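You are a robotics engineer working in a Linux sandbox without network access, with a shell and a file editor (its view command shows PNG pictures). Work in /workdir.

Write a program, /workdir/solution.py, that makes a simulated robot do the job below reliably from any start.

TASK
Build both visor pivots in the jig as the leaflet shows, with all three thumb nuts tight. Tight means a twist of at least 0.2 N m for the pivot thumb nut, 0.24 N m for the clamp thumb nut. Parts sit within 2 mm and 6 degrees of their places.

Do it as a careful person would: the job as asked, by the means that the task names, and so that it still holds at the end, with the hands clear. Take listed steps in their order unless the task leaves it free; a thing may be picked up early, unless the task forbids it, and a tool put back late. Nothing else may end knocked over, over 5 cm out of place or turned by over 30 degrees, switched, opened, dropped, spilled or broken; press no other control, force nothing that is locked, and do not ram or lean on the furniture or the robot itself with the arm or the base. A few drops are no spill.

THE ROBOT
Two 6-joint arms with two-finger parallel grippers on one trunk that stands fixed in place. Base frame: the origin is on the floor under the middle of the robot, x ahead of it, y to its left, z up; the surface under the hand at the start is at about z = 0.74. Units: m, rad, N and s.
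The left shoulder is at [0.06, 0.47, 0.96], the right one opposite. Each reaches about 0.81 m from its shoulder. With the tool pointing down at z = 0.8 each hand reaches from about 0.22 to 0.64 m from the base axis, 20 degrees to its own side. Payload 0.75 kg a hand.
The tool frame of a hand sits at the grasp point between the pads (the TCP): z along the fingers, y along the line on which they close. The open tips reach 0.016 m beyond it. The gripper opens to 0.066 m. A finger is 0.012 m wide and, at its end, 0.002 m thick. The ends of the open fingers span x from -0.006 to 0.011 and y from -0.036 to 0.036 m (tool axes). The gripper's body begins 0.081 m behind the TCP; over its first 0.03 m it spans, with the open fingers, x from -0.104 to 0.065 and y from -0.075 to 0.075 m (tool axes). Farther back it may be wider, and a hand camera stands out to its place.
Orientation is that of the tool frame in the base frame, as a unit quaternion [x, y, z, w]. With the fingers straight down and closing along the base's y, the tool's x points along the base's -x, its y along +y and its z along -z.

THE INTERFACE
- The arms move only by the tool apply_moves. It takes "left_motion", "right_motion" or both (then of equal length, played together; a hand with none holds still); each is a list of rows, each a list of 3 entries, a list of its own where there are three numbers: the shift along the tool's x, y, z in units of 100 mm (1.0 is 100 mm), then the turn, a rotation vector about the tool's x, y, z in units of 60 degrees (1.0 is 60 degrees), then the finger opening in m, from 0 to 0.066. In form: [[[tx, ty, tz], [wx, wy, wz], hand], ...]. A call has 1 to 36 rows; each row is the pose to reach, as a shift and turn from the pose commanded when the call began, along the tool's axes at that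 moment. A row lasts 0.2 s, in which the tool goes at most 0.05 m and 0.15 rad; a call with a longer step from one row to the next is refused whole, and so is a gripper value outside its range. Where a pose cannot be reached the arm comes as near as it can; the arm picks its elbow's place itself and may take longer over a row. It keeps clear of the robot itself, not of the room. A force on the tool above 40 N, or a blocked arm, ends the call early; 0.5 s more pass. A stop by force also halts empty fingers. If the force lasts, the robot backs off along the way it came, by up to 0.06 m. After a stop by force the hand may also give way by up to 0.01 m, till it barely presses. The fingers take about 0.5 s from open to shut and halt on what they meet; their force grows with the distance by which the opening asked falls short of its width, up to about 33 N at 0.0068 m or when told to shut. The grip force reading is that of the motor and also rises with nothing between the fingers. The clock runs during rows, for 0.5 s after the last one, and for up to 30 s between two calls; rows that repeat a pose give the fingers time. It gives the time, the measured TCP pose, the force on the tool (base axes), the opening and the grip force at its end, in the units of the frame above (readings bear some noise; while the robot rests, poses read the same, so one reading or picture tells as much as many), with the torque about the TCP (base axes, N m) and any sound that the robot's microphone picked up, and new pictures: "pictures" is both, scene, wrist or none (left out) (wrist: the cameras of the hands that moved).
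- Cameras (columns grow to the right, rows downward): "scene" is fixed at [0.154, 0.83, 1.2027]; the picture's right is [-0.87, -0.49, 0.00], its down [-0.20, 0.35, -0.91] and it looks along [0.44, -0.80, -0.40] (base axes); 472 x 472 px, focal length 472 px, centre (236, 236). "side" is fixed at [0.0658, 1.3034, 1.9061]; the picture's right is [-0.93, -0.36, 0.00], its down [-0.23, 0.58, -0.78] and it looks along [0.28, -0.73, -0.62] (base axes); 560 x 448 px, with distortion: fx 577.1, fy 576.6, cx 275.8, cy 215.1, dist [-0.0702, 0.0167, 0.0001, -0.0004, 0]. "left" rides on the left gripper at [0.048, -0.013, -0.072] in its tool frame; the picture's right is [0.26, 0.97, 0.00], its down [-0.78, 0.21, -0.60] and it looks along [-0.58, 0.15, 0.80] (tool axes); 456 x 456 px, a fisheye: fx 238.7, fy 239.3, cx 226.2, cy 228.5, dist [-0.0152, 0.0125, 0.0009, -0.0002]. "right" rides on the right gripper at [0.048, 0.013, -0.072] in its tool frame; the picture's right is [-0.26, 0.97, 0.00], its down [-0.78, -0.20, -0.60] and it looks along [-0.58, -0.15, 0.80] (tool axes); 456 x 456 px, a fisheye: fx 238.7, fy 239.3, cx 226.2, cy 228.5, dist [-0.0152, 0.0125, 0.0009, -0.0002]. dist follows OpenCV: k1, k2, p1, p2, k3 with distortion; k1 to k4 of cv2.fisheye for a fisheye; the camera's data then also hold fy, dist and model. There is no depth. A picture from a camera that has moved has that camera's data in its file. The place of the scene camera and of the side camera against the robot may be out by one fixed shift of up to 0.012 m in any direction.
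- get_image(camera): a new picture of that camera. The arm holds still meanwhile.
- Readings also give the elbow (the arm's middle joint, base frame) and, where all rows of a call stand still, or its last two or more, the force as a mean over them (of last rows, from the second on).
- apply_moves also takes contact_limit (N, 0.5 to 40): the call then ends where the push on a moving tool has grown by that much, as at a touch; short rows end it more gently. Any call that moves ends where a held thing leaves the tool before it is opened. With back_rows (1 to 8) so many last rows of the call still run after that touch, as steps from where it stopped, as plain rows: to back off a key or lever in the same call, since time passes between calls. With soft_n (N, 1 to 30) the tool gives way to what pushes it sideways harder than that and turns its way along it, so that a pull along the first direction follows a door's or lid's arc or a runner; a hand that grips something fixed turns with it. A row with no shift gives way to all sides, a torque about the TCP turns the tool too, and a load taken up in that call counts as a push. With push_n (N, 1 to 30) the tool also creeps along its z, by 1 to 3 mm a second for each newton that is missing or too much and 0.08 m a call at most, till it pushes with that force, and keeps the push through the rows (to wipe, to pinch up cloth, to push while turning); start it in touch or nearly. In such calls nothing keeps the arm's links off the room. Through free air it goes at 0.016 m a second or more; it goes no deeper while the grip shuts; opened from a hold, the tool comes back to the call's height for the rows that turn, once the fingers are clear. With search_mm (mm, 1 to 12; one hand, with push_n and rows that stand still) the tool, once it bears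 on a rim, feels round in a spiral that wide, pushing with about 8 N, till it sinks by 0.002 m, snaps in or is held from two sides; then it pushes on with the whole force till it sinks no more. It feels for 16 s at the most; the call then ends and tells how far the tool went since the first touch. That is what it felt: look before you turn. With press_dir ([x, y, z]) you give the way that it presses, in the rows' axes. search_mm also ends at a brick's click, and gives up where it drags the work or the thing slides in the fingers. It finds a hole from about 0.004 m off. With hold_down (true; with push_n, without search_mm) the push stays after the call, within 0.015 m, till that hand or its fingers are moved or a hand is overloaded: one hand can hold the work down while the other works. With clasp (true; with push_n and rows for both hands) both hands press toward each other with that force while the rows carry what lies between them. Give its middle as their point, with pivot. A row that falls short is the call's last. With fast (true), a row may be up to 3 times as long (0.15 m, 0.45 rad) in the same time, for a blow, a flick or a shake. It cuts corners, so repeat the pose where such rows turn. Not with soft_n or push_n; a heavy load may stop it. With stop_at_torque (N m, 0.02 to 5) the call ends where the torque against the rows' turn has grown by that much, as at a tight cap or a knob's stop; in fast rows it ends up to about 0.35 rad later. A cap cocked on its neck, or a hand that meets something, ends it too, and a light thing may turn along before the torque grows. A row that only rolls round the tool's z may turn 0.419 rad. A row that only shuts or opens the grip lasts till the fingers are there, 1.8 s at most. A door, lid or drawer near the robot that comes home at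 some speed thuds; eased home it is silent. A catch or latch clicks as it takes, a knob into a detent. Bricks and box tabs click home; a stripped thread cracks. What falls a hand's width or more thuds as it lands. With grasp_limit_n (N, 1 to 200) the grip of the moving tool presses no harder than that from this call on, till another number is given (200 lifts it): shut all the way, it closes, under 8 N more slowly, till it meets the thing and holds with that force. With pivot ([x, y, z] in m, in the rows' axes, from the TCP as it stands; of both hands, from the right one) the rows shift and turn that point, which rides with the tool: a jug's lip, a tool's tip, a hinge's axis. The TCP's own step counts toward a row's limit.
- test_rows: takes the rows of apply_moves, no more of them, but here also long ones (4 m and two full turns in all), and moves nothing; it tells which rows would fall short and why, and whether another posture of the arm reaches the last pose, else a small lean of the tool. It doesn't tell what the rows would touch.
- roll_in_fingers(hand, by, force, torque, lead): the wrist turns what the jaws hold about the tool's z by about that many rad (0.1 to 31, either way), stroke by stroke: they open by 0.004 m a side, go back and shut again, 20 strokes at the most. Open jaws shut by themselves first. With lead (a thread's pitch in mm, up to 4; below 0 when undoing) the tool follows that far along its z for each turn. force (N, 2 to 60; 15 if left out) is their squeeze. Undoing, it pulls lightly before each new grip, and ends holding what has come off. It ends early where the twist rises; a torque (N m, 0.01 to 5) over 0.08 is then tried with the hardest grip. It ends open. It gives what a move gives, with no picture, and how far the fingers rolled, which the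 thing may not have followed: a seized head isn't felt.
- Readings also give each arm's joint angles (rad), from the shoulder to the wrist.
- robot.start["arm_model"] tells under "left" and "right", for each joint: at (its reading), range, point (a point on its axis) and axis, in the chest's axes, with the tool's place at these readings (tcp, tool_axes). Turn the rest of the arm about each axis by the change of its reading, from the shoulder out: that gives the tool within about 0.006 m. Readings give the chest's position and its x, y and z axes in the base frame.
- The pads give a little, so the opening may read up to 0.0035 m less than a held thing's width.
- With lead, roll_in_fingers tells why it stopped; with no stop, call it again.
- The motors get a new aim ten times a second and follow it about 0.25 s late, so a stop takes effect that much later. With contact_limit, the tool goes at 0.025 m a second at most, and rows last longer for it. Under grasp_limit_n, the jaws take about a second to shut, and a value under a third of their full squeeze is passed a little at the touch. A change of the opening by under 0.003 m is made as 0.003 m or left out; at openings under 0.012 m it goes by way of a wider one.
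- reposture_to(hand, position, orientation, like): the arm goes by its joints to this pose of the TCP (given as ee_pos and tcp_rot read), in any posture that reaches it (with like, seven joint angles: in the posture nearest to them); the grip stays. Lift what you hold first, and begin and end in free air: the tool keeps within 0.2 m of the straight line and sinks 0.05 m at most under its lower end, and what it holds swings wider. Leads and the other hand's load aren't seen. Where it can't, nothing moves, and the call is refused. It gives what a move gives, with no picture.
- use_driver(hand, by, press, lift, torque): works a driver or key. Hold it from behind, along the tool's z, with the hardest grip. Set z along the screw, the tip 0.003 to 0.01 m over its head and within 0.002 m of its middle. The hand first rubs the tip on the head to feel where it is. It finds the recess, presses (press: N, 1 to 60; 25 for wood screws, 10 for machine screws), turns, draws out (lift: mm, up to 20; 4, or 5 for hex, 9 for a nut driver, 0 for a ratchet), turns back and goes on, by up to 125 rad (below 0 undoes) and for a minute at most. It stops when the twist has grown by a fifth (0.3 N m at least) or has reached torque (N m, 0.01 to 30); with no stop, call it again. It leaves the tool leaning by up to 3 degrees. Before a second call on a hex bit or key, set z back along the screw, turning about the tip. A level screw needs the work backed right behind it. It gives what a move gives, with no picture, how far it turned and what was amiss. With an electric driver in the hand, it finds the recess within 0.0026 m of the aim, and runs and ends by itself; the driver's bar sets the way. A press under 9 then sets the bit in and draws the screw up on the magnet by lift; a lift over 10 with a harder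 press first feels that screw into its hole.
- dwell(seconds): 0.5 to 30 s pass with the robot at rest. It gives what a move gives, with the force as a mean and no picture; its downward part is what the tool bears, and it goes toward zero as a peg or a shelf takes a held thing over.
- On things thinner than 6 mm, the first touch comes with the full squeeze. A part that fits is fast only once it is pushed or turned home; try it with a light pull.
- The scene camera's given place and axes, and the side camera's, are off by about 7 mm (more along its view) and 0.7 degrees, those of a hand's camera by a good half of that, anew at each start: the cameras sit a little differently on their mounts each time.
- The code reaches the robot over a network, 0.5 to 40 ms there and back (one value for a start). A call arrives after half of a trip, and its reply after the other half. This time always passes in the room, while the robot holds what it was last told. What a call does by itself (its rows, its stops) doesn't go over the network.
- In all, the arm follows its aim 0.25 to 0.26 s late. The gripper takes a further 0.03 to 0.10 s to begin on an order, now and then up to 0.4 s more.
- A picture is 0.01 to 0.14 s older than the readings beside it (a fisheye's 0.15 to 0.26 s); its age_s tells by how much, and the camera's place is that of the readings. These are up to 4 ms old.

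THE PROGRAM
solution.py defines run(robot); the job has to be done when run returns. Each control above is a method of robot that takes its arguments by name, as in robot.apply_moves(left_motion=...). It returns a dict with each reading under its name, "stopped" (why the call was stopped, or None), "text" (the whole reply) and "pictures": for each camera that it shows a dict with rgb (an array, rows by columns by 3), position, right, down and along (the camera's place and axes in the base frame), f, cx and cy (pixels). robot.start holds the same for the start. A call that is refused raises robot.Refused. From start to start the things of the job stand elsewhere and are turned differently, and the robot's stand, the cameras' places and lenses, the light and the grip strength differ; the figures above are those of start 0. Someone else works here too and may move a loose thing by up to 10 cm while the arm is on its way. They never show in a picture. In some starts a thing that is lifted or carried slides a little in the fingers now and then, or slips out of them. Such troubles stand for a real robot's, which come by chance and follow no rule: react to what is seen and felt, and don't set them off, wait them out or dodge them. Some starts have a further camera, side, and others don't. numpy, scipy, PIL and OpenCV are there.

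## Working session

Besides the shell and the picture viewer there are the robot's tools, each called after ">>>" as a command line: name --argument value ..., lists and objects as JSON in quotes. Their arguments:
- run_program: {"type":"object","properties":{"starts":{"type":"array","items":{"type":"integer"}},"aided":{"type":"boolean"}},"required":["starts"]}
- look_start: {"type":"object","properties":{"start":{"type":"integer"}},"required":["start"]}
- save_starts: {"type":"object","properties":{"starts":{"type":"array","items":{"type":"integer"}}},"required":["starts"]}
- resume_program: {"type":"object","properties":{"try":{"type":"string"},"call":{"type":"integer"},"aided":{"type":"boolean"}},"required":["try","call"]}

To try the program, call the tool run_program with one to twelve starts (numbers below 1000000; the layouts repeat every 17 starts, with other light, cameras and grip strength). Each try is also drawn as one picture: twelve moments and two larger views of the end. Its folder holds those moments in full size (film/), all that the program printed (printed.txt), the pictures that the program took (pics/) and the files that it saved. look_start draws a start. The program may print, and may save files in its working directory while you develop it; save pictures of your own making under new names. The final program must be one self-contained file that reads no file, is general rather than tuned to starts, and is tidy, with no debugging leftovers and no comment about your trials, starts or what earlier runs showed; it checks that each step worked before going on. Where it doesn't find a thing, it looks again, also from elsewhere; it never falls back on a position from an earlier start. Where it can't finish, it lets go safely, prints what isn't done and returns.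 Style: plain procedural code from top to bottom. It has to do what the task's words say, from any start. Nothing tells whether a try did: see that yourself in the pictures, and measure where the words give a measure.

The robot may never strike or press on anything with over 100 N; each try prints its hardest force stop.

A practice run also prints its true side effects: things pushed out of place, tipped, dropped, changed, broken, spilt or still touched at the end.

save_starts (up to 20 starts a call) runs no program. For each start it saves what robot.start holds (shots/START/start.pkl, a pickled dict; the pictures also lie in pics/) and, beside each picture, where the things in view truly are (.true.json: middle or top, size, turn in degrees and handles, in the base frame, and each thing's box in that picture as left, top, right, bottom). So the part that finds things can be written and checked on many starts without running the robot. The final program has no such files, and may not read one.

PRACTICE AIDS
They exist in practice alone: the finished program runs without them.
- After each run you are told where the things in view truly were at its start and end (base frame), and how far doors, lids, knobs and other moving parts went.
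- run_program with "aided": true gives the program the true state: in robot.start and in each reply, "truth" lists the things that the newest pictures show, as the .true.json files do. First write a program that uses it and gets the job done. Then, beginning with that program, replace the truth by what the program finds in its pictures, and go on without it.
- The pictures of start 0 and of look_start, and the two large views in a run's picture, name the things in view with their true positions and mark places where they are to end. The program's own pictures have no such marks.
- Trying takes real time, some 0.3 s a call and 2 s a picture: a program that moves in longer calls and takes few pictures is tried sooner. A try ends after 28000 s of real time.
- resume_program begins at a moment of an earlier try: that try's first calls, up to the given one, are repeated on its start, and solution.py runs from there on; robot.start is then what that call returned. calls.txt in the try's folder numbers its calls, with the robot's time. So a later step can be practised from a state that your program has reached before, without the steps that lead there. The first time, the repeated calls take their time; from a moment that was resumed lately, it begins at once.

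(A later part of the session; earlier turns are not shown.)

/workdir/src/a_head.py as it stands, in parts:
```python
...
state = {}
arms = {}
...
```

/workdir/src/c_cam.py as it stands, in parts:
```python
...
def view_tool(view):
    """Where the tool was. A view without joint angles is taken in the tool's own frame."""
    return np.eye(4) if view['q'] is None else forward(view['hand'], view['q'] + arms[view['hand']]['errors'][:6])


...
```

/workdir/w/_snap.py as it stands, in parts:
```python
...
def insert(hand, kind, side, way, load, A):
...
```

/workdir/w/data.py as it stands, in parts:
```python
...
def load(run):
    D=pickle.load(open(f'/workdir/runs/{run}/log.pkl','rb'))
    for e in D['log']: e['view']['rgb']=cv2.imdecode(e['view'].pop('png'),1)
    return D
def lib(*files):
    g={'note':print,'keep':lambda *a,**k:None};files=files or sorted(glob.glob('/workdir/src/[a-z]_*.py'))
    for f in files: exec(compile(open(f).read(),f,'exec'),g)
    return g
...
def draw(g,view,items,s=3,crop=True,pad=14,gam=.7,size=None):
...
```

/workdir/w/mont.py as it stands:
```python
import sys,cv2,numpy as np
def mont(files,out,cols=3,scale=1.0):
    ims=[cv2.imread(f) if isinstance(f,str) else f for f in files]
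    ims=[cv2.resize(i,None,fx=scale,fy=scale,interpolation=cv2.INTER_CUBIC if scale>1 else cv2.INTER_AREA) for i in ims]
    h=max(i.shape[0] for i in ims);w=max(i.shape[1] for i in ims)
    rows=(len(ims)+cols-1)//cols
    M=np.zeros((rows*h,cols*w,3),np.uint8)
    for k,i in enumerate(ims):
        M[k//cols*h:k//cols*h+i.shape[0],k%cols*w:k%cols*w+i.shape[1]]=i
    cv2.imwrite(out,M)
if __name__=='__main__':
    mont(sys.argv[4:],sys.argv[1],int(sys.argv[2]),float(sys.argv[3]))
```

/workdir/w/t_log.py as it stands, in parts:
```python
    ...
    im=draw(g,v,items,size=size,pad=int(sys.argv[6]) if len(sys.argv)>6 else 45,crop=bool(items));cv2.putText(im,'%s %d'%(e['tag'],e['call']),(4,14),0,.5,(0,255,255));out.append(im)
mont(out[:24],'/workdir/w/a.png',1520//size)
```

```bash
cd /workdir && grep -v -e arrive -e again runs/015_start1/dbg.txt | sed 's/  */ /g' | cut -c1-200
```

```text
[66 150s] ===== ('plate', 0)
[69 156s] examine plate [367.6 201.2 748. 89.7 0. ] [748.5 0.1] True 0.76
[70 161s] take left plate [ 0.4 -1.1 0. -0. 0.1 -0. ] 0.85
[72 164s] in hand plate [-0. 0.2 1.3 -2.4 -0.3 -1.7] 0.81 0.91 gap 52.2
[75 168s] in hand plate [ 0.1 -0. 0.1 0.2 2.7 0.6] 0.86 0.91 gap 52.2
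[75 168s] work [ 0.2 -2.5 1. -1.8 -1. 3. ] 0.85 0.85
[76 170s] in hand plate [ 0. 0. 0. -0.1 -0.2 0.1] 0.85 0.91 gap 52.2
[76 170s] work [ 0.8 -0.1 -0. 0.8 1.8 2.7] 0.83 0.83
[76 170s] hover [ 0.5 -0.8 7.8 0.9 -5.8 -3.4] F [-8.8 8.8 3. ] lag [ 0.6 4.4 18. 4.6 1.5 -5.1]
[77 171s] touch [ 0.7 0.3 1.9 2.7 -5.7 -1.7] F [ 4.2 -7.9 8.5] lag [-0.7 8.2 -0.1 1.6 -0.4 -2.9]
[77 171s] RESULT plate 0 load 4 A 3 passes 0
[78 172s] home [ 0.7 0.1 1.8 1.7 -5.6 -2. ] F [-0.6 0.4 10.4] lag [-0.6 -0.3 -0.8 0.6 10.9 -2.7]
[78 172s] in hand plate [-0. 0. 0. -0.5 2.4 -0. ] 0.85 0.91 gap 52.2
[78 172s] work [-0.3 0.2 0.6 -1.1 -4.3 -2.6] 0.87 0.83
[78 172s] home [1.1 0. 1.1 2.3 1.1 0.6] F [-0.6 0.4 10.4] lag [-0.6 -0.3 -0.8 0.6 10.9 -2.7]
[79 173s] in hand plate [-0. -0. 0. 0.4 -0.8 0.2] 0.85 0.91 gap 52.2
[79 173s] work [ 0.1 -0.1 0.1 0.4 -0.1 -0.1] 0.87 0.83
[79 173s] hover [ 1.2 0.1 4. 1.6 -6.2 1.1] F [-1.6 3.1 -3.8] lag [-0.4 36.6 15.7 2.6 -9.2 -2.2]
[80 174s] touch [ 0.4 0.4 4.3 1.8 -3. 0.9] F [-0.3 0.1 2.4] lag [-0.2 6.5 3.8 0.6 -0.2 0.8]
[81 176s] pass 0 [-1.5 -1.3] [ 0.9 0.2 1.7 1.7 -10.6 0.6] F [-8.2 11.8 1.5] lag [1.9 9.7 6.7 0.7 1.4 2.5]
[81 176s] RESULT plate 0 load 1.5 A 2 passes 1
[82 177s] home [ 0.2 0.2 0.7 2. -4.6 1.2] F [ 3.1 -6.7 12.7] lag [-0.5 2.9 -3.1 0.9 8.7 0.5]
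[82 177s] in hand plate [-0. 0. 0.1 -0.5 6.6 -0.3] 0.86 0.91 gap 52.2
[82 177s] work [-0.4 -0. -0.2 -0.3 1. -0.1] 0.87 0.83
[82 177s] home [0.5 0.3 1. 1.9 1. 1. ] F [ 3.1 -6.7 12.7] lag [-0.5 2.9 -3.1 0.9 8.7 0.5]
[83 178s] in hand plate [-0. -0. 0. -0.6 -0.3 0. ] 0.86 0.9 gap 52.2
[83 178s] work [ 0.4 0.1 0.5 -0.6 -0.8 -0.4] 0.89 0.83
[83 178s] hover [ 1.3 0.2 2.4 1.4 -6.3 1.1] F [-1.4 0.9 -5.1] lag [ -0.3 38. 16.5 2.6 -10.6 0.6]
[84 179s] touch [ 1.3 0.2 2.2 1.8 -6.5 2.6] F [ 0.2 -0.6 3.7] lag [-0.5 1.6 1.5 0.7 -1.2 2.1]
[84 179s] RESULT plate 0 load 7 A 3 passes 0
[85 180s] home [ 1.1 0.2 0.6 1.4 -5.9 1.1] F [-2.5 3.7 8.2] lag [-0.3 0.2 2.7 0.3 6.9 1. ]
[85 180s] in hand plate [-0. -0. 0. 0.3 6.7 -0. ] 0.85 0.91 gap 52.2
[85 180s] work [-0.2 -0. -0.4 -0. 1.2 -0. ] 0.88 0.83
[85 180s] home [ 1.3 0.2 1.1 1.7 -0.4 1.2] F [-2.5 3.7 8.2] lag [-0.3 0.2 2.7 0.3 6.9 1. ]
[86 182s] in hand plate [-0. 0. 0. -0. 0.5 -0.4] 0.85 0.91 gap 52.2
[86 182s] work [ 0.2 -0.3 0.4 0.3 -0.9 1.6] 0.86 0.83
[86 182s] hover [ 0.6 0.3 6.3 1.2 -5.8 0.5] F [-4.2 5.8 -2.3] lag [-0.6 36.3 6.4 2.1 1.7 1.9]
[87 183s] touch [ 1.3 0.3 3. 1.2 -5. 0.5] F [ 2.1 -4.8 2.4] lag [-0. 3. 6.4 0. -2.3 0.7]
[87 183s] RESULT plate 0 load 4 A 1.5 passes 0
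[88 184s] home [ 1.1 0.3 0.3 1.2 -5.5 0.6] F [-8.6 11.7 8.1] lag [-0.1 0.4 3.6 0. 5.9 0.7]
[88 184s] in hand plate [-0. -0. 0. -1.7 6. 0.5] 0.86 0.9 gap 52.2
[88 184s] work [-0.1 0. -0.7 0.5 -0. -0.2] 0.89 0.83
[88 184s] home [ 1.2 0.3 1. -1. 0.5 1.3] F [-8.6 11.7 8.1] lag [-0.1 0.4 3.6 0. 5.9 0.7]
[90 186s] opened [ 0.9 -0.4 1.4]
[91 188s] risen [-2.1 2.6 27.1]
[92 189s] work [ 2.5 0.7 -1.4 0.5 -5.1 -1.5] 0.75 0.98
[92 189s] TRUE plate 0 [-0.4 -0.3 0. 0. 0. 0. ] 0
[92 189s] ===== ('plate', 1)
[96 198s] examine plate [ 349.3 -380.6 748. 42.4 0. ] [748.1 0.6] True 0.78
[97 201s] take right plate [-0.2 -0.3 -0.1 0.2 1. -2.8] 0.81
[99 204s] in hand plate [ 0.3 -0.4 1. -5.4 -11.2 -0. ] 0.83 0.93 gap 52.2
[102 210s] in hand plate [ 0.2 -0. 0.1 0.6 -4.6 -0.2] 0.82 0.93 gap 52.2
[102 210s] work [-4. 0.7 1.3 4.5 4.3 1.5] 0.57 0.28
[103 212s] in hand plate [-0. -0. -0. 0.1 -3.7 0.5] 0.82 0.93 gap 52.2
[103 212s] work [ 0.9 0.6 0. 0. -0. -3.6] 0.63 0.23
[103 212s] hover [ 2.5 0.1 7.4 -5.4 -3.2 3. ] F [-10.2 -7.3 5.2] lag [ 1.9 -3. 15.4 4.6 3.9 2.9]
[104 213s] touch [ 2.8 0.8 7.3 -2.4 -4.3 3.3] F [ 5.6 3.7 16. ] lag [-2.5 -6.5 -5.5 -4.1 7.8 -4. ]
[105 214s] pass 0 [-1.4 -0.4] [ 2.7 0.7 7.3 -0.4 -3.7 3.3] F [ 4.4 1.6 15.7] lag [-5.2 -7.5 -3.6 -3.7 4.8 -6.9]
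[106 215s] pass 1 [-1.6 -0.3] [ 2.7 0.7 7.3 -0.4 -3.7 3.3] F [ 4.6 2.1 15.9] lag [-5.4 -8.1 -2.3 -3.7 4.1 -7. ]
[107 216s] pass 2 [-1.4 -0.7] [ 2.6 0.8 7.3 0.1 -3.6 3.3] F [ 4.6 2.4 15.3] lag [-5.1 -6.3 -5.9 -3.7 5.4 -6.8]
[108 217s] pass 3 [-1.2 -0. ] [ 2.6 0.7 7.4 0.2 -3.6 3.3] F [-4.1 -5.4 11.9] lag [-4.7 -9.3 -0.1 -3.7 2.6 -6.4]
[109 218s] in hand plate [ 0. 0. 0.1 -0.2 1.1 0.2] 0.82 0.93 gap 52.2
[109 218s] work [ 0.8 0.5 -0.1 -2.4 4.9 1.3] 0.7 0.23
[109 218s] stuck [ 3.5 1.2 7.2 -2.3 2.4 2.2] F [-2.5 -4.9 12. ] lag [-4.5 -9.3 -0.2 -3.6 2.6 -6.4]
[110 219s] pass 4 [-1.9 -0.6] [ 3.6 1.4 7.2 -1.3 2.2 1.8] F [ 6.8 3.8 14.7] lag [-10.2 -4.3 -8.9 2.9 7.4 -13.2]
[111 220s] pass 5 [-0.8 -1.1] [ 3.5 1.5 7.1 -0.6 2.3 1.9] F [ 7.6 3.6 13.9] lag [ -8.2 -2. -13.2 2.9 8.6 -11.2]
[112 222s] pass 6 [-1.6 0.4] [ 3.4 1.5 7.3 -0.5 2.4 1.9] F [-1.9 -3.7 12.8] lag [ -9.4 -8.3 -1.4 3. 3.1 -12.5]
[113 223s] pass 7 [-1.7 -1.5] [ 3.4 1.3 7.3 -0.4 2.1 1.1] F [ 7.5 3.2 15.2] lag [ -9.6 -2.1 -13.9 2.7 9.2 -11.7]
[114 224s] pass 8 [-0.5 -0.2] [3.2 1.4 7.3 0.4 2. 1.3] F [-0.1 -2.8 12.6] lag [-6.8 -6.3 -5.3 2.5 4. -9.1]
[115 225s] pass 9 [-2.5 0.1] [3.1 1.4 7.3 0.3 2.1 1.4] F [-3.4 -6.6 11.7] lag [-10.1 -8.2 -1.4 2.6 2.1 -12.6]
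[115 225s] RESULT plate 1 load 4 A 1.5 passes 99
[116 226s] in hand plate [ 0. 0. 0.1 -0.3 1.1 0.6] 0.78 0.93 gap 52.2
[116 226s] work [-0.4 -0.6 0.1 3.8 -3.5 -3.5] 0.66 0.27
[116 226s] hover [-0.2 -0.4 7. 6.3 -8. -0.1] F [11.7 7.6 -0.6] lag [-8.5 33.5 2.5 -3.1 -5.4 -4.1]
[117 227s] touch [ 0.4 -0.2 2.5 0.4 -6.6 4.3] F [0.9 0.5 5.2] lag [ 3. -7.3 2.8 -6.9 -8.9 1.5]
[117 227s] RESULT plate 1 load 7 A 3 passes 0
[118 228s] home [ 0.5 0.5 0.9 -2.2 -5.6 4. ] F [-0.8 0. 9.7] lag [ 2.1 -4.4 -4.4 -5.6 6.6 0.5]
[118 228s] in hand plate [-0. -0.1 0. 0.2 3.1 1.7] 0.82 0.93 gap 52.2
[118 228s] work [-0.2 -0.2 -0.2 -1. 1.9 1.7] 0.66 0.25
[118 228s] home [ 0.3 0.2 1. -3. -0.6 4. ] F [-0.8 0. 9.7] lag [ 2.1 -4.4 -4.4 -5.6 6.6 0.5]
[119 230s] in hand plate [-0. 0.1 0. 0.4 0. 0.9] 0.81 0.93 gap 52.2
[119 230s] work [-0.2 0.9 0.4 -1.8 -2.3 4.9] 0.63 0.25
[119 230s] hover [-0.2 0.1 1.4 -9. -1.8 -1.7] F [ 9. 8.4 -5.7] lag [ 2.2 47.7 -9.1 -3.9 -8.8 -6.9]
[120 231s] touch [ 0.1 0.5 0.9 -5.7 -2.3 -1.1] F [5.5 5.5 5. ] lag [ 1.6 10.3 -6.2 -1.6 0.2 3.3]
[120 231s] RESULT plate 1 load 1.5 A 2 passes 0
[121 232s] home [ 0.1 0.8 0.7 -3. -1.8 -1.2] F [ 2.7 2.9 13.3] lag [ 1.4 -3. -6.4 -1.3 7.6 3.2]
[121 232s] in hand plate [ 0. -0. 0. 1.4 0.9 -0.4] 0.81 0.93 gap 52.2
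[121 232s] work [-0.1 -0.6 -0.3 -0.1 -0. -1.4] 0.62 0.25
[121 232s] home [ 0. 0.2 1. -1.7 -0.9 -0.3] F [ 2.7 2.9 13.3] lag [ 1.4 -3. -6.4 -1.3 7.6 3.2]
[122 234s] in hand plate [ 0. 0.1 0. 0.5 0.1 -0.3] 0.81 0.93 gap 52.2
[122 234s] work [ 0.2 0.3 0.3 1.7 0.2 -3.8] 0.64 0.26
[122 234s] hover [0. 0.1 1.2 0.6 0.2 3.1] F [14.6 13.5 -7.5] lag [ 1.4 44.3 -4. -0.5 -18.3 3.1]
[123 235s] touch [0. 0.4 1.3 1.6 0.7 3. ] F [-2.2 -1.9 1.4] lag [ 0.7 -0.2 4.6 0.9 -13.1 -2.8]
[123 235s] RESULT plate 1 load 4 A 3 passes 0
[124 236s] home [0.2 0.5 0.8 1.4 0.9 2.7] F [-4.4 -2.3 8.5] lag [ 0.3 -7.8 2.8 1.1 -1.5 -2.9]
[124 236s] in hand plate [ 0. -0. -0. -0.2 -0.6 0.1] 0.8 0.93 gap 52.2
[124 236s] work [-0.2 -0.3 -0.2 -0.4 0.3 -0.1] 0.63 0.25
[124 236s] home [0. 0.2 1. 0.8 0.5 2.9] F [-4.4 -2.3 8.5] lag [ 0.3 -7.8 2.8 1.1 -1.5 -2.9]
[126 238s] opened [-0.2 0.1 -0. ]
[127 240s] risen [-2. -2.1 29.8]
[128 241s] work [ 0.7 0.4 -0.2 0.8 -2.3 4.4] 0.71 0.52
[128 241s] TRUE plate 1 [ 1. -0. 0. 0. 0. 0.] 0
[128 241s] ===== ('clamp', 0)
[130 247s] examine clamp [ 471.2 -425.4 748. -0. 0. ] [747.4 4.4] True 0.76
[131 250s] take right clamp [-0. -0.5 -0. 0. -0. 0. ] 0.76
[133 253s] in hand clamp [ 1. -0.7 -0. 0.7 2.6 -0. ] 0.61 0.69 gap 29.9
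[136 258s] in hand clamp [ 0.2 0. -0. 0.2 6.8 -0. ] 0.69 0.7 gap 29.9
[136 258s] work [-0.5 -1.9 -0.7 -6.5 5.6 -3.3] 0.71 0.76
[137 260s] in hand clamp [-0. -0. -0. 0.4 1.4 0. ] 0.66 0.7 gap 29.9
[137 260s] work [-0.1 0.1 1.3 2.1 -0.8 -1.4] 0.69 0.72
[137 260s] hover [ 0.1 1.7 16.9 1.2 11. -1568.1] F [ 5.7 6.9 -1. ] lag [ 4.6 42.8 -13.7 -1.2 10.6 -1. ]
[138 261s] touch [ -0.1 2. 15. 1.5 10.3 -1570.1] F [-3.5 -4.2 2.8] lag [ 2.3 6. 2.3 -3.3 4.5 2.1]
[139 262s] pass 0 [ 0.1 -3. ] [ -0.4 0.8 10.8 3.9 14.3 -1570.7] F [-9.1 -9.8 0.3] lag [ 2.3 8. 13.2 -3.2 -4.2 2.8]
[139 262s] RESULT clamp 0 load 4 A 3 passes 1
[140 263s] home [ -0.8 0.2 7. 3.1 7.5 -1572. ] F [2. 2.4 6.1] lag [-0.8 11.8 -7.6 -0.6 9.2 0. ]
[140 263s] in hand clamp [ 0.1 -0. 0.2 1.2 -9.3 -0. ] 0.66 0.7 gap 29.9
[140 263s] work [-0.1 0.1 -0.1 0.1 1.2 0.6] 0.69 0.67
[140 263s] home [ -0.8 0. 7.3 -2.4 -1.8 -1572.6] F [2. 2.4 6.1] lag [-0.8 11.8 -7.6 -0.6 9.2 0. ]
[142 267s] turned [ 0.6 -0.1 5.5] [3.6 3. ] q7 2.584 F [-2.4 -3.6 -1.3] tz 0.06 gap 29.9 33.0 [ 1.4 12.5 -0.2 -0.4 -2.2 -15.6]
[144 271s] back [0.4 0.7 3.4] [5.7 3.2] q7 -2.609 F [ 6.9 7.6 -0.3] tz 0.01 gap 38.9 0.0 [ 0.8 28.4 8.4 0.7 -7.6 7.5]
[144 271s] work [ 1.4 -9.6 -0.4 0.8 -5.1 20.6] 0.21 0.66
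[144 271s] nut seen [ 0.5 -0.3 7.3] 0.58 expected 6.9
[144 271s] TRUE clamp 0 [ 0. 0. 7.5 -0. -0. -180. ] 0
[145 273s] shut [0.4 1.3 3.8] [3.9 5.8] q7 -2.616 F [5.2 6.2 1. ] tz 0.03 gap 30.7 8.8 [ 1.4 27.9 8. -0.4 -3.7 0.4]
[147 278s] turned [-0.3 0.8 2.3] [3.1 6.5] q7 2.588 F [6.5 7.6 4.1] tz 0.08 gap 30.4 8.2 [ -0. 15.6 3.1 0.7 -3.6 -12.2]
[149 283s] back [-0.5 1.5 2.2] [4.6 9.4] q7 -2.601 F [ 0.1 -0.6 -1. ] tz 0.01 gap 38.6 0.1 [-0.4 29.9 5.8 1.1 -0.2 11. ]
[149 283s] work [ 1. -9.1 -0.6 1.9 -5. 20.1] 0.23 0.66
[149 283s] nut seen [ 0.1 -0.1 7.2] 0.65 expected 5.8
[149 283s] TRUE clamp 0 [ 0. 0. 6.5 -0. -0. -121. ] 0
[150 284s] shut [0.2 1. 2.3] [6.2 4.4] q7 -2.613 F [ 7.9 10. 2.4] tz 0.05 gap 30.7 9.0 [ 0.4 28.3 8.8 1.5 -6.9 -0.8]
[152 289s] turned [-0.2 0.8 1.3] [3. 6.3] q7 2.587 F [3.9 5.3 5.2] tz 0.07 gap 30.7 7.9 [ 0.3 15.5 3.1 0.5 -3.8 -13.4]
[154 293s] back [-0.1 0.8 0.8] [5.2 4.9] q7 -2.604 F [ 6.9 7.9 -0.7] tz 0.02 gap 38.6 0.1 [ 0.1 30.1 7. 0.6 -6.1 9.1]
[154 293s] work [ 1.6 -9.3 -0.4 1.7 -4.8 23. ] 0.23 0.65
[154 293s] nut seen [ 0.3 -0.2 5.8] 0.65 expected 4.8
[154 293s] TRUE clamp 0 [ 0. 0. 5.5 0. 0. -60. ] 0
[155 295s] shut [0.3 1.1 0.8] [2.4 4.3] q7 -2.608 F [ 6.5 8.4 -0.9] tz 0.02 gap 31.0 8.9 [ 1.8 29.4 8.3 -2.4 -6.6 5.1]
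[157 301s] turned [-0.3 1. -0.2] [3.1 7. ] q7 2.590 F [-1.2 -1.7 2.8] tz 0.06 gap 30.7 8.5 [ -0. 15.9 4. 0.8 -4.5 -10. ]
[159 305s] back [-0.4 1.3 -0. ] [3.4 7.5] q7 -2.597 F [ 3.2 4.5 -1.7] tz 0.01 gap 38.9 0.0 [ 0.2 30.1 6.1 -0.6 -2.3 12.2]
[159 305s] work [ 0.8 -8.7 -0.2 1.9 -5.7 20.5] 0.24 0.64
[159 305s] nut seen [ 0. -0. 5.4] 0.67 expected 3.8
[159 305s] TRUE clamp 0 [0. 0. 4.5 0. 0. 2. ] 0
[160 307s] shut [ 0.3 1.3 -0.7] [4.2 5.7] q7 -2.606 F [-4.2 -3.8 -2.3] tz -0.01 gap 31.0 9.1 [ 1.2 30.2 8.3 -0.1 -6.6 4. ]
[162 311s] turned [-0.2 0.9 -1.7] [2.3 6.7] q7 2.586 F [4.1 4.2 1.7] tz 0.08 gap 31.0 9.1 [ 0.4 17. 3.5 -0.1 -5.1 -14.3]
[164 315s] back [-0.9 2.1 -1.8] [ 0.8 11.3] q7 -2.602 F [-5.2 -5.5 -1.2] tz -0.03 gap 38.0 0.0 [ 0.3 31.1 6.9 -2.3 0.2 13. ]
[164 315s] work [ 1.3 -9.4 -0.4 1.6 -4.2 20.9] 0.25 0.64
[164 315s] nut seen [ 0.3 -0.2 4.3] 0.54 expected 2.7
[164 315s] TRUE clamp 0 [ 0. 0. 3.5 0. 0. 64. ] 0
[165 316s] shut [ 0.3 1.5 -1.5] [3.3 8.3] q7 -2.615 F [6.6 8.1 0.5] tz 0.0 gap 31.3 8.7 [ 1.4 31. 5.8 -0.4 -2.1 -0.3]
[167 322s] turned [-0.7 1.3 -2.4] [0.7 8.8] q7 2.587 F [-5.7 -5.9 -0.3] tz 0.1 gap 31.3 9.2 [ 0.2 16.7 3. -1.3 -1.9 -13.2]
[169 326s] back [-0.7 1.4 -2.5] [0.9 8.5] q7 -2.601 F [-4.3 -5.4 -1.4] tz -0.04 gap 38.3 0.0 [ 0.4 31.3 5.1 -2.9 -1. 12.7]
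[169 326s] work [ 1.1 -8.9 -0.5 0.8 -5.5 22.6] 0.22 0.63
[169 326s] nut seen [ 0. -0.1 3.3] 0.64 expected 1.7
[169 326s] TRUE clamp 0 [ 0. 0. 2.5 0. 0. 127. ] 0
[170 327s] shut [ 0.3 0.9 -2.2] [2.5 6.1] q7 -2.609 F [5.4 7.3 0.6] tz 0.0 gap 31.3 9.0 [ 1.7 31.5 3.8 -1.9 -2.5 5.3]
[172 333s] turned [-0.4 0.7 -3.2] [4.4 5.9] q7 2.581 F [4.6 6.6 4. ] tz 0.18 gap 31.3 9.2 [ -0.5 16. 3.5 1.8 -5.4 -18.7]
[174 337s] back [-0.1 0.6 -1.6] [4.4 4.6] q7 -2.608 F [-3.2 -3. -1.1] tz 0.03 gap 38.3 0.1 [ 0.3 28.1 4.6 -0.3 -1.8 9.3]
[174 337s] work [ 1.1 -9. -0.7 0.7 -4.8 21.2] 0.22 0.64
[174 337s] nut seen [ 0.1 -0.2 2. ] 0.62 expected 0.7
[174 337s] TRUE clamp 0 [ 0. 0. 1.5 -0. -0. -170. ] 0
[175 338s] shut [ 0.3 0.8 -1.3] [4.4 5.2] q7 -2.614 F [-5.8 -8.2 0.6] tz -0.06 gap 31.3 9.3 [ 0.9 27.9 4. -0.1 -0.6 3. ]
[177 344s] > apply_moves ['stopped in row 12 (right hand): the torque grew by the amount asked; the commanded pose is now the measured one']
[177 344s] turned [-0.1 0.6 -2.1] [2.5 5.5] q7 1.630 F [-3. -2.7 -0.5] tz -0.22 gap 31.6 9.4 None
[180 346s] open [ 0.1 1. -2.4] [4.3 6.5] q7 1.627 F [ 6.1 7.2 -0.2] tz 0.03 gap 38.3 0.1 [ 0.6 28.4 3.9 1. 0.2 -2.8]
[181 348s] back [-1.8 1. -2.8] [2.6 5.9] q7 -0.990 F [-1. -1.9 -0.9] tz -0.09 gap 38.3 0.0 [-1.9 26.9 8.4 -2.5 -2.3 9.5]
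[182 350s] hard [-1.8 1.3 -2.7] [0. 7.1] q7 -0.994 F [-6.2 -6. 0.8] tz -0.06 gap 30.7 32.7 [-1. 27.3 7.2 -4.8 0.3 5.6]
[183 350s] tight [-1.8 1.4 -2.8] [0.5 8. ] q7 -0.993 F [-4.4 -5.5 0. ] tz 0.07 gap 30.7 33.1 [-1.2 27.4 7.2 -4.1 1. -7.9]
[184 351s] tight [-1.9 1.5 -2.7] [-0.5 8.5] q7 -0.981 F [-8.6 -9. -0.3] tz 0.16 gap 30.7 32.8 [ -0.9 27.5 6.8 -5.1 2. -10.8]
[185 352s] tight [-1.8 1.6 -2.9] [-0.9 9.1] q7 -0.967 F [-3.2 -4.1 -0.2] tz 0.14 gap 30.7 33.4 [ -0.8 28. 6.3 -5.3 2.7 -12.3]
[186 352s] tight [-1.9 1.5 -2.9] [-0.7 9. ] q7 -0.953 F [-3.6 -4.4 -0.4] tz 0.12 gap 30.7 33.2 [ -0.9 28. 6.3 -5.1 2.6 -12.6]
[187 353s] tight [-1.8 1.5 -2.8] [-0. 9.9] q7 -0.935 F [-5.7 -7.3 -0.7] tz 0.17 gap 30.7 33.3 [-1.1 28.7 4.7 -4.1 4.2 -9.7]
[188 354s] tight [-1.8 1.5 -2.8] [-0.8 9.6] q7 -0.923 F [-6.5 -7.3 -0.1] tz 0.14 gap 30.7 32.8 [ -0.8 28.6 4.7 -5. 4.1 -12.6]
[189 354s] tight [-1.8 1.4 -2.9] [-0.8 8.8] q7 -0.908 F [1.6 1.1 0.2] tz 0.15 gap 30.7 33.0 [ -0.8 28.7 5.2 -5.2 2.8 -13. ]
[190 355s] tight [-1.8 1.7 -2.8] [-1.3 10.5] q7 -0.892 F [ -9. -10.7 -0.1] tz 0.09 gap 30.7 33.4 [ -0.7 28.7 4.6 -5.2 5.2 -12.1]
[191 356s] tight [-1.8 1.7 -2.8] [-1.2 10.4] q7 -0.874 F [-0.8 -0.6 -0.3] tz 0.14 gap 30.7 32.7 [-0.7 28.8 4.7 -5.2 5. -8.9]
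[192 357s] tight [-1.9 1.8 -2.9] [-2.6 10.7] q7 -0.863 F [ 0.7 -1.8 -0.6] tz 0.03 gap 30.7 33.2 [ -0.4 28.9 4.6 -6.5 5.6 -13.5]
[193 358s] tight [-1.8 1.6 -2.9] [-1.7 9.8] q7 -0.846 F [5.1 4.2 0.9] tz 0.2 gap 30.7 33.4 [ -0.5 28.7 4.9 -5.8 4.3 -11.2]
[194 358s] tight [-1.9 1.9 -2.5] [-3. 12.4] q7 -0.834 F [ -9.8 -11.6 0.4] tz 0.18 gap 30.7 33.4 [ -0.3 29.4 2.5 -6.5 9. -13.5]
[195 359s] tight [-1.8 1.7 -2.7] [-1.7 10.9] q7 -0.790 F [5.3 4.3 5.2] tz 0.3 gap 30.4 33.5 [ -0.6 29.3 3.4 -5.5 6.4 -20.5]
[196 360s] tight [-1.8 2.1 -2.5] [-3. 12.7] q7 -0.737 F [ -9.8 -11.1 0.4] tz 0.31 gap 30.4 33.0 [ -0.2 28.9 3.3 -6.3 9. -17.4]
[197 360s] tight [-1.7 1.9 -2.7] [-2.6 10.9] q7 -0.695 F [5.2 3.8 4.7] tz 0.32 gap 30.4 33.0 [ -0. 28.6 4.7 -6.4 6. -24.6]
[198 361s] tight [-1.6 2.2 -2.6] [-1.6 12.4] q7 -0.642 F [-6. -8.2 0.8] tz 0.31 gap 30.4 32.7 [ -0.1 28.5 4.5 -5. 7.6 -22.3]
[199 362s] tight [-1.3 2. -2.7] [-2.8 11.1] q7 -0.590 F [4. 3.4 1.4] tz 0.3 gap 30.2 33.0 [ 0.7 28.5 5. -6.4 6.1 -20.1]
[200 363s] tight [-1.3 2.1 -2.9] [-1.2 11.5] q7 -0.545 F [-1.1 -2.1 0.5] tz 0.26 gap 30.2 32.6 [ 0.2 28.6 5.3 -4.7 5.7 -24.8]
[201 363s] tight [-1.2 2.3 -3. ] [-2.2 11.5] q7 -0.489 F [2.6 3.3 2.1] tz 0.26 gap 30.2 33.0 [ 0.8 28.3 6.3 -5.7 5.4 -19.3]
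[202 364s] tight [-1.1 2.5 -2.9] [-1.2 12.2] q7 -0.440 F [-5. -8. 0.7] tz 0.2 gap 29.9 33.3 [ 0.8 28.1 6.6 -4.4 5.8 -20. ]
[203 365s] tight [-0.9 2.3 -2.9] [-2.7 11.6] q7 -0.394 F [-7.5 -7.7 0.9] tz 0.23 gap 29.9 32.6 [ 1.4 28.6 5.4 -6. 6.2 -23.7]
[204 366s] tight [-0.9 2.5 -2.7] [-3. 14.6] q7 -0.345 F [-11.3 -11.8 0. ] tz 0.1 gap 29.9 32.9 [ 1.4 30.2 1.5 -5.6 11.5 -24.8]
[207 368s] opened [ 0.3 -0.2 0. ]
[208 370s] risen [-1.9 -1.2 32.6]
[209 371s] work [-0.1 1.6 -2.7 -0.6 -4.1 5.3] 0.69 0.87
[209 371s] TRUE clamp 0 [ 0. 0. 0.5 0. 0. -75. ] 0
[209 371s] ===== ('pawl', 0)
[212 379s] examine pawl [454. 363.7 748. -72. 0. ] [747.3 1.3] True 0.83
[214 385s] take left pawl [ 1.3 1.5 0. 0. -0. -10.4] 0.75
[217 389s] in hand pawl [-0.3 -0.2 0. 1.2 -1.7 5.1] 0.84 0.55 gap 11.3
[221 397s] in hand pawl [ -0.8 0.1 0.1 0.8 -14.2 -7.5] 0.81 0.52 gap 11.3
[221 397s] work [ 1.8 -1.8 2.2 -0.2 1. -4.4] 0.66 0.55
[222 399s] in hand pawl [ 0.1 0.1 0.1 -0.3 -4.1 2.2] 0.78 0.52 gap 11.3
[222 399s] work [-1.2 -0.4 1.2 1.4 3.5 2.8] 0.63 0.52
[222 399s] hover [ 0.9 -0.2 5.6 -3.9 -12.8 -3.7] F [ 7.1 -11.5 -2.5] lag [ 3.9 41.5 -4.1 -2.5 2.1 -4.1]
[223 400s] touch [ 1. 0. 3.8 -0.9 -9.7 -1.2] F [-1.9 2.5 1.8] lag [ 1.5 6.3 -1.5 -1.9 3.5 0.9]
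[223 400s] RESULT pawl 0 load 4 A 3 passes 0
[224 401s] home [ 0.9 -0.1 0.3 -1. -10.2 -1. ] F [-1.7 2.2 6.7] lag [ 1.2 1.4 -3.9 -2. 13.5 0.9]
[224 401s] in hand pawl [ -0.2 -0.1 0.2 5.2 -18.9 -4.2] 0.72 0.51 gap 11.3
[224 401s] work [-1.6 -0.3 -0.6 0.8 -3.7 2.5] 0.58 0.5
[224 401s] home [ 2.4 -0.2 0.7 3.3 -25.4 -7.6] F [-1.7 2.2 6.7] lag [ 1.2 1.4 -3.9 -2. 13.5 0.9]
[225 403s] in hand pawl [ 0.3 -0.1 0.1 0.9 16.2 -4. ] 0.69 0.52 gap 11.3
[225 403s] work [-0.6 0. 0.1 -1. -0.6 1.4] 0.58 0.49
[225 403s] hover [ 3.5 -0.3 1.2 6.8 6.8 -4.5] F [ 7.7 -12.6 -5.1] lag [-3.7 44.4 2.2 6.4 2.2 -3.2]
[226 404s] touch [ 3.4 -0.4 4.5 3.2 -8. -2.8] F [-3.6 4.4 2.9] lag [-0.7 -0.8 19. 2.7 -6.2 -5. ]
[226 404s] RESULT pawl 0 load 1.5 A 2 passes 0
[227 405s] home [ 3. -0.3 0.4 3.5 -9.7 -2.7] F [-4.9 8.3 8.2] lag [-0.7 -6.4 11.2 3.2 5.4 -5.1]
[227 405s] in hand pawl [-0. 0.1 0.2 2.1 -2.3 2.3] 0.7 0.51 gap 11.3
[227 405s] work [ 0.3 0.2 -0. 2.3 0.2 -2.7] 0.6 0.5
[227 405s] home [ 2.7 -0. 0.6 3.3 -12.2 2.4] F [-4.9 8.3 8.2] lag [-0.7 -6.4 11.2 3.2 5.4 -5.1]
[228 407s] in hand pawl [ 0.2 0.2 0.1 -0.4 7. 5.1] 0.75 0.52 gap 11.3
[228 407s] work [-0.1 -0.3 0.2 -1.9 -1.6 2.1] 0.58 0.5
[228 407s] hover [ 3.4 -0. 3.1 -1.5 -4.9 5.2] F [-0.1 -0.6 -5.3] lag [-0.9 49.1 15.4 1. -6.3 0.1]
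[229 408s] touch [ 3.5 -0.1 0.6 -0.5 -12.3 4.2] F [-6.7 9. 4.9] lag [ 1.3 1. 9.6 -1.3 -6.6 5.8]
[229 408s] RESULT pawl 0 load 7 A 3 passes 0
[230 409s] home [ 2.6 0.2 0. 0.6 -12.5 3.9] F [-9.7 12.9 9.9] lag [ 1.4 -2. 4. 0.1 11.3 4.9]
[230 409s] in hand pawl [-0.2 -0.1 0.2 2.6 0.1 -3. ] 0.77 0.51 gap 11.3
[230 409s] work [ 0.1 0.2 -0.5 1.6 1.1 -0.8] 0.6 0.49
[230 409s] home [ 2.2 0. 0.8 1.6 -13.5 1.7] F [-9.7 12.9 9.9] lag [ 1.4 -2. 4. 0.1 11.3 4.9]
[231 410s] in hand pawl [0.3 0. 0.1 0.5 6.6 1.2] 0.8 0.52 gap 11.3
[231 410s] work [ 1.7 0. 1.4 -0.3 5.1 -4.8] 0.64 0.51
[231 410s] hover [ 1. -0.1 3.6 2.3 -12.9 0.2] F [ 5. -9.8 -4.3] lag [ 0.2 49.2 3.8 3. -1.9 -3.9]
[232 412s] touch [ 1.6 0.2 2.1 4. -10.6 0.6] F [ 2.5 -4.4 1.9] lag [-0.1 7.9 1.8 3.7 -0.9 -1.5]
[232 412s] RESULT pawl 0 load 4 A 1.5 passes 0
[233 413s] home [ 1.3 0.2 0.3 3.7 -9.8 0.5] F [-2.4 2.7 8.3] lag [-0.1 -0.4 -0.1 3.3 10.8 -1.5]
[233 413s] in hand pawl [ 0. -0.1 0.4 0.3 -6.3 -8.9] 0.71 0.52 gap 11.3
[233 413s] work [-1.6 -0.2 -0.9 -1.8 -2.9 3.7] 0.59 0.49
[233 413s] home [ 3.1 -0.2 1.3 5.8 -13.2 -12.2] F [-2.4 2.7 8.3] lag [-0.1 -0.4 -0.1 3.3 10.8 -1.5]
[235 415s] opened [-1.1 -0.9 0.1]
[236 417s] risen [-0.2 2.2 33.8]
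[237 418s] work [ 3.2 0.8 0.6 -1.8 -5.5 -1.7] 0.73 1.0
[237 418s] TRUE pawl 0 [0.7 0.1 0.5 0. 0. 0. ] 0
```

```bash
cd /workdir && export OMP_NUM_THREADS=1 OPENBLAS_NUM_THREADS=1 && sed -n '108,120p' runs/015_start1/calls.txt | cut -c1-150; cat > w/t_full.py <<'E'
"""t_full.py RUN size calls..."""
import sys,time;sys.path.insert(0,'w')
from data import *
g=lib();G=type('G',(),g);g['note']=lambda *a:None
D=load(sys.argv[1]);G.arms.update(D['arms']);G.state.update(D['state']);out=[];size=int(sys.argv[2])
for e in D['log']:
    if str(e['call']) not in sys.argv[3:]:continue
    v=e['view'];items=[]
    if 'held' in e: items.append((e['kind'],G.view_tool(v)@e['held']))
    if 'pose' in e: items.append((e['kind'],e['pose']))
    if 'jig' in e: items+=[(k,e['jig']@T) for k,T in e['built'][::-1]]+[('jig',e['jig'])]
    im=draw(g,v,items,size=size,crop=False,gam=.55)[:int(size*.8)];cv2.putText(im,'%s %d'%(e['tag'],e['call']),(4,14),0,.5,(0,255,255));out.append(im)
mont(out[:24],'/workdir/w/a.png',max(1,1900//size))
E
python w/t_full.py 015_start1 912 221 224 103 237
```

```text
108 217.3 s apply_moves
109 218.1 s apply_moves
110 219.4 s apply_moves
111 220.5 s apply_moves
112 221.7 s apply_moves
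113 222.8 s apply_moves
114 223.9 s apply_moves
115 225.0 s apply_moves
116 226.0 s apply_moves
117 227.3 s apply_moves
118 228.4 s apply_moves
119 229.7 s apply_moves
120 231.1 s apply_moves
```

View /workdir/w/a.png

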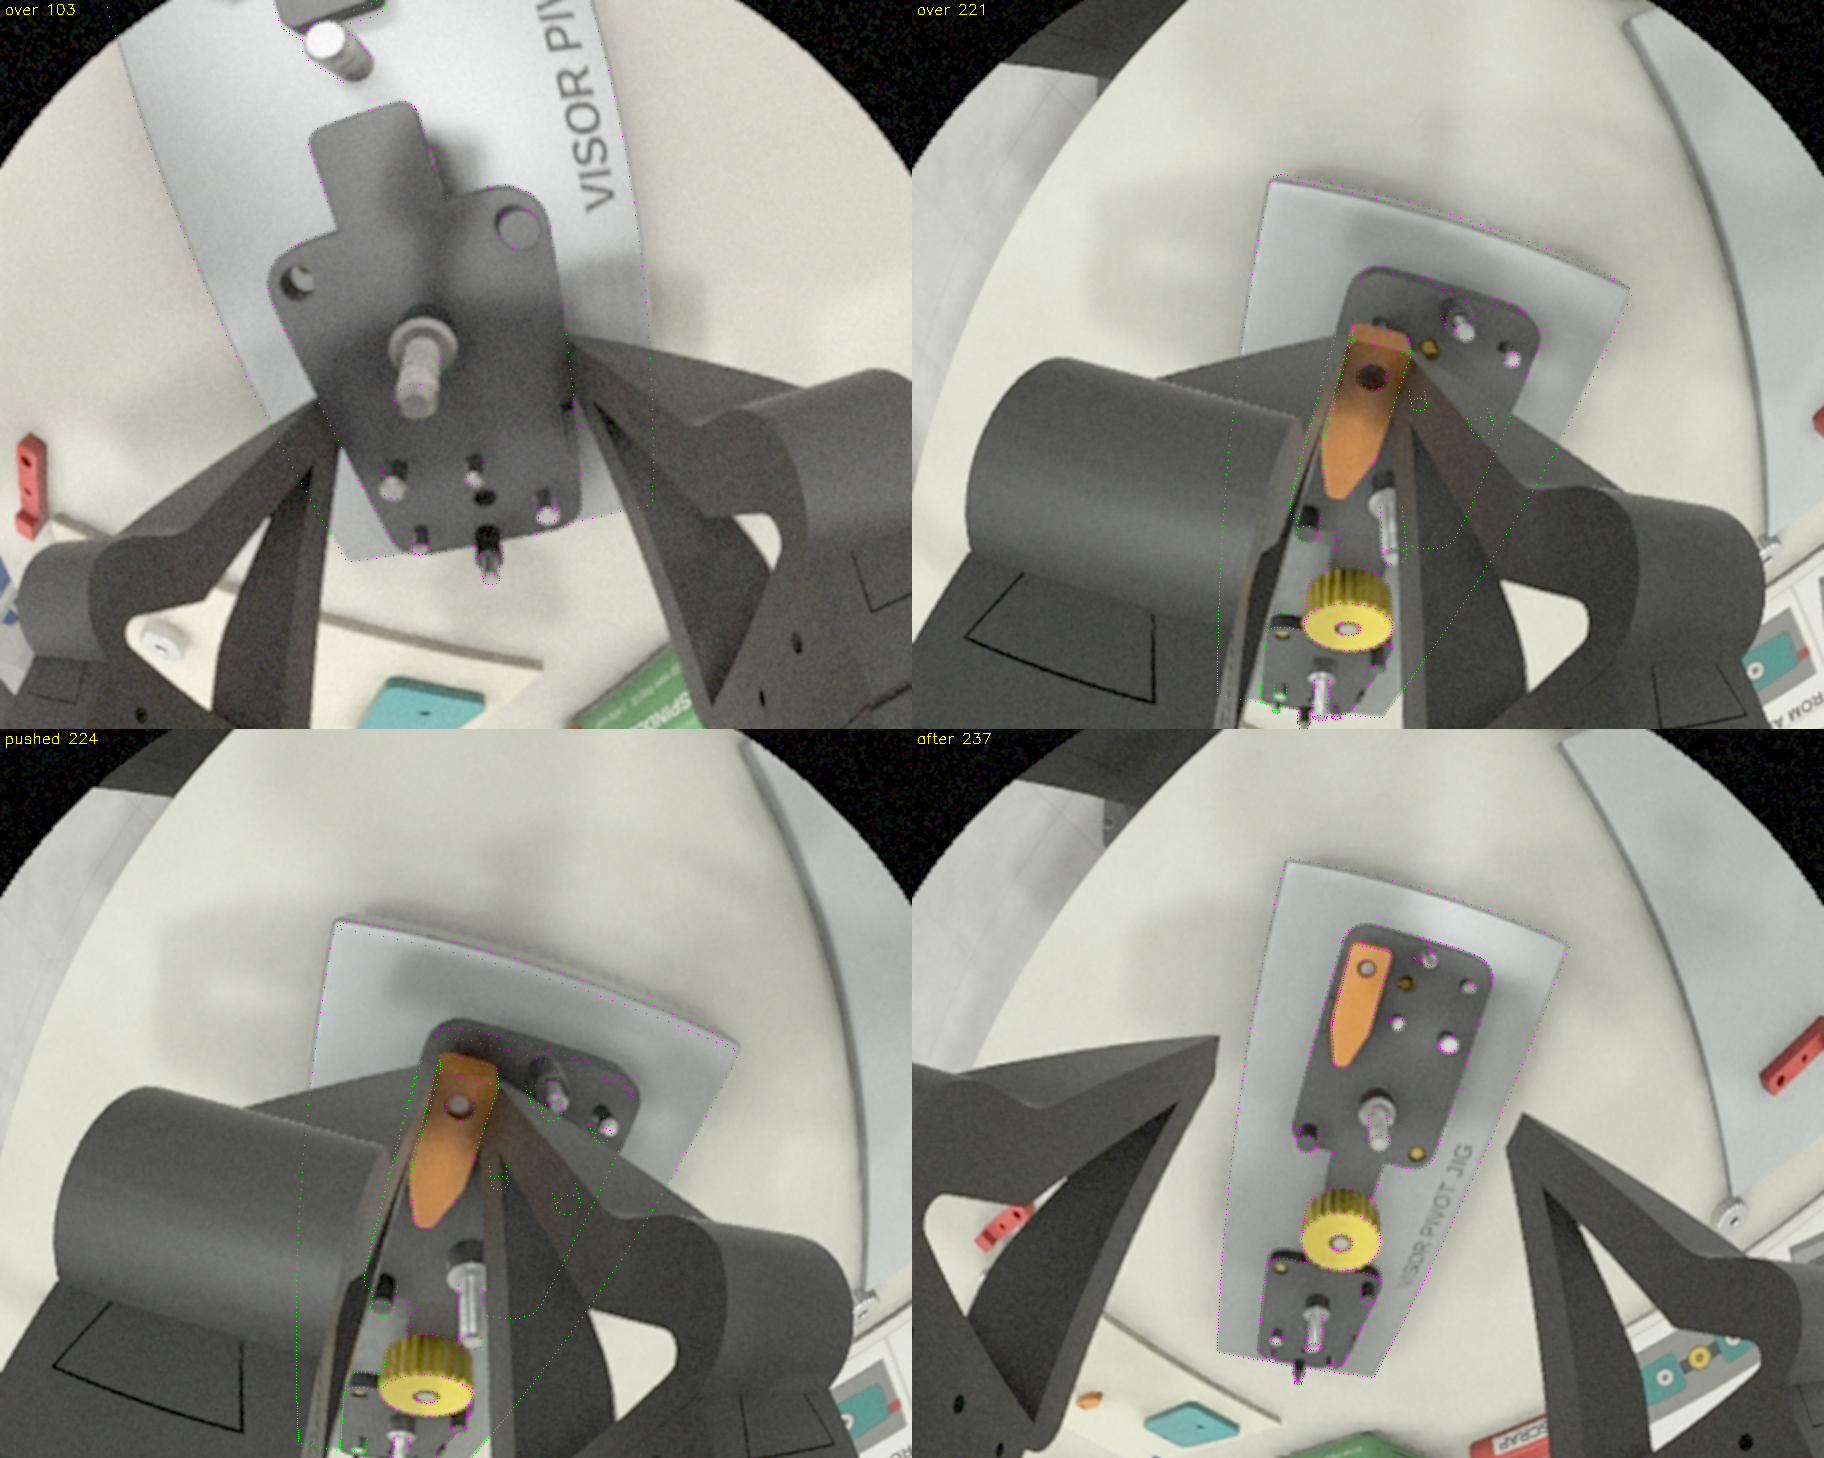

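```bash
cd /workdir && export OMP_NUM_THREADS=1 OPENBLAS_NUM_THREADS=1 && cat > w/t_zoom.py <<'E'
"""t_zoom.py RUN x0 y0 w h scale calls..."""
import sys,time;sys.path.insert(0,'w')
from data import *
g=lib();G=type('G',(),g);g['note']=lambda *a:None
D=load(sys.argv[1]);G.arms.update(D['arms']);G.state.update(D['state']);out=[];x0,y0,w,h,s=map(int,sys.argv[2:7])
for e in D['log']:
    if str(e['call']) not in sys.argv[7:]:continue
    v=e['view'];items=[]
    if 'held' in e: items.append((e['kind'],G.view_tool(v)@e['held']))
    if 'pose' in e: items.append((e['kind'],e['pose']))
    if 'jig' in e: items+=[(k,e['jig']@T) for k,T in e['built'][::-1]]+[('jig',e['jig'])]
    im=draw(g,v,items,s=s,crop=False,gam=.55)[y0*s:(y0+h)*s,x0*s:(x0+w)*s].copy();cv2.putText(im,'%s %d'%(e['tag'],e['call']),(4,14),0,.5,(0,255,255));out.append(im)
mont(out[:24],'/workdir/w/a.png',max(1,1600//(w*s)))
E
python w/t_zoom.py 015_start1 170 80 200 170 4 221 222 224 231
```

```text
(no output)
```

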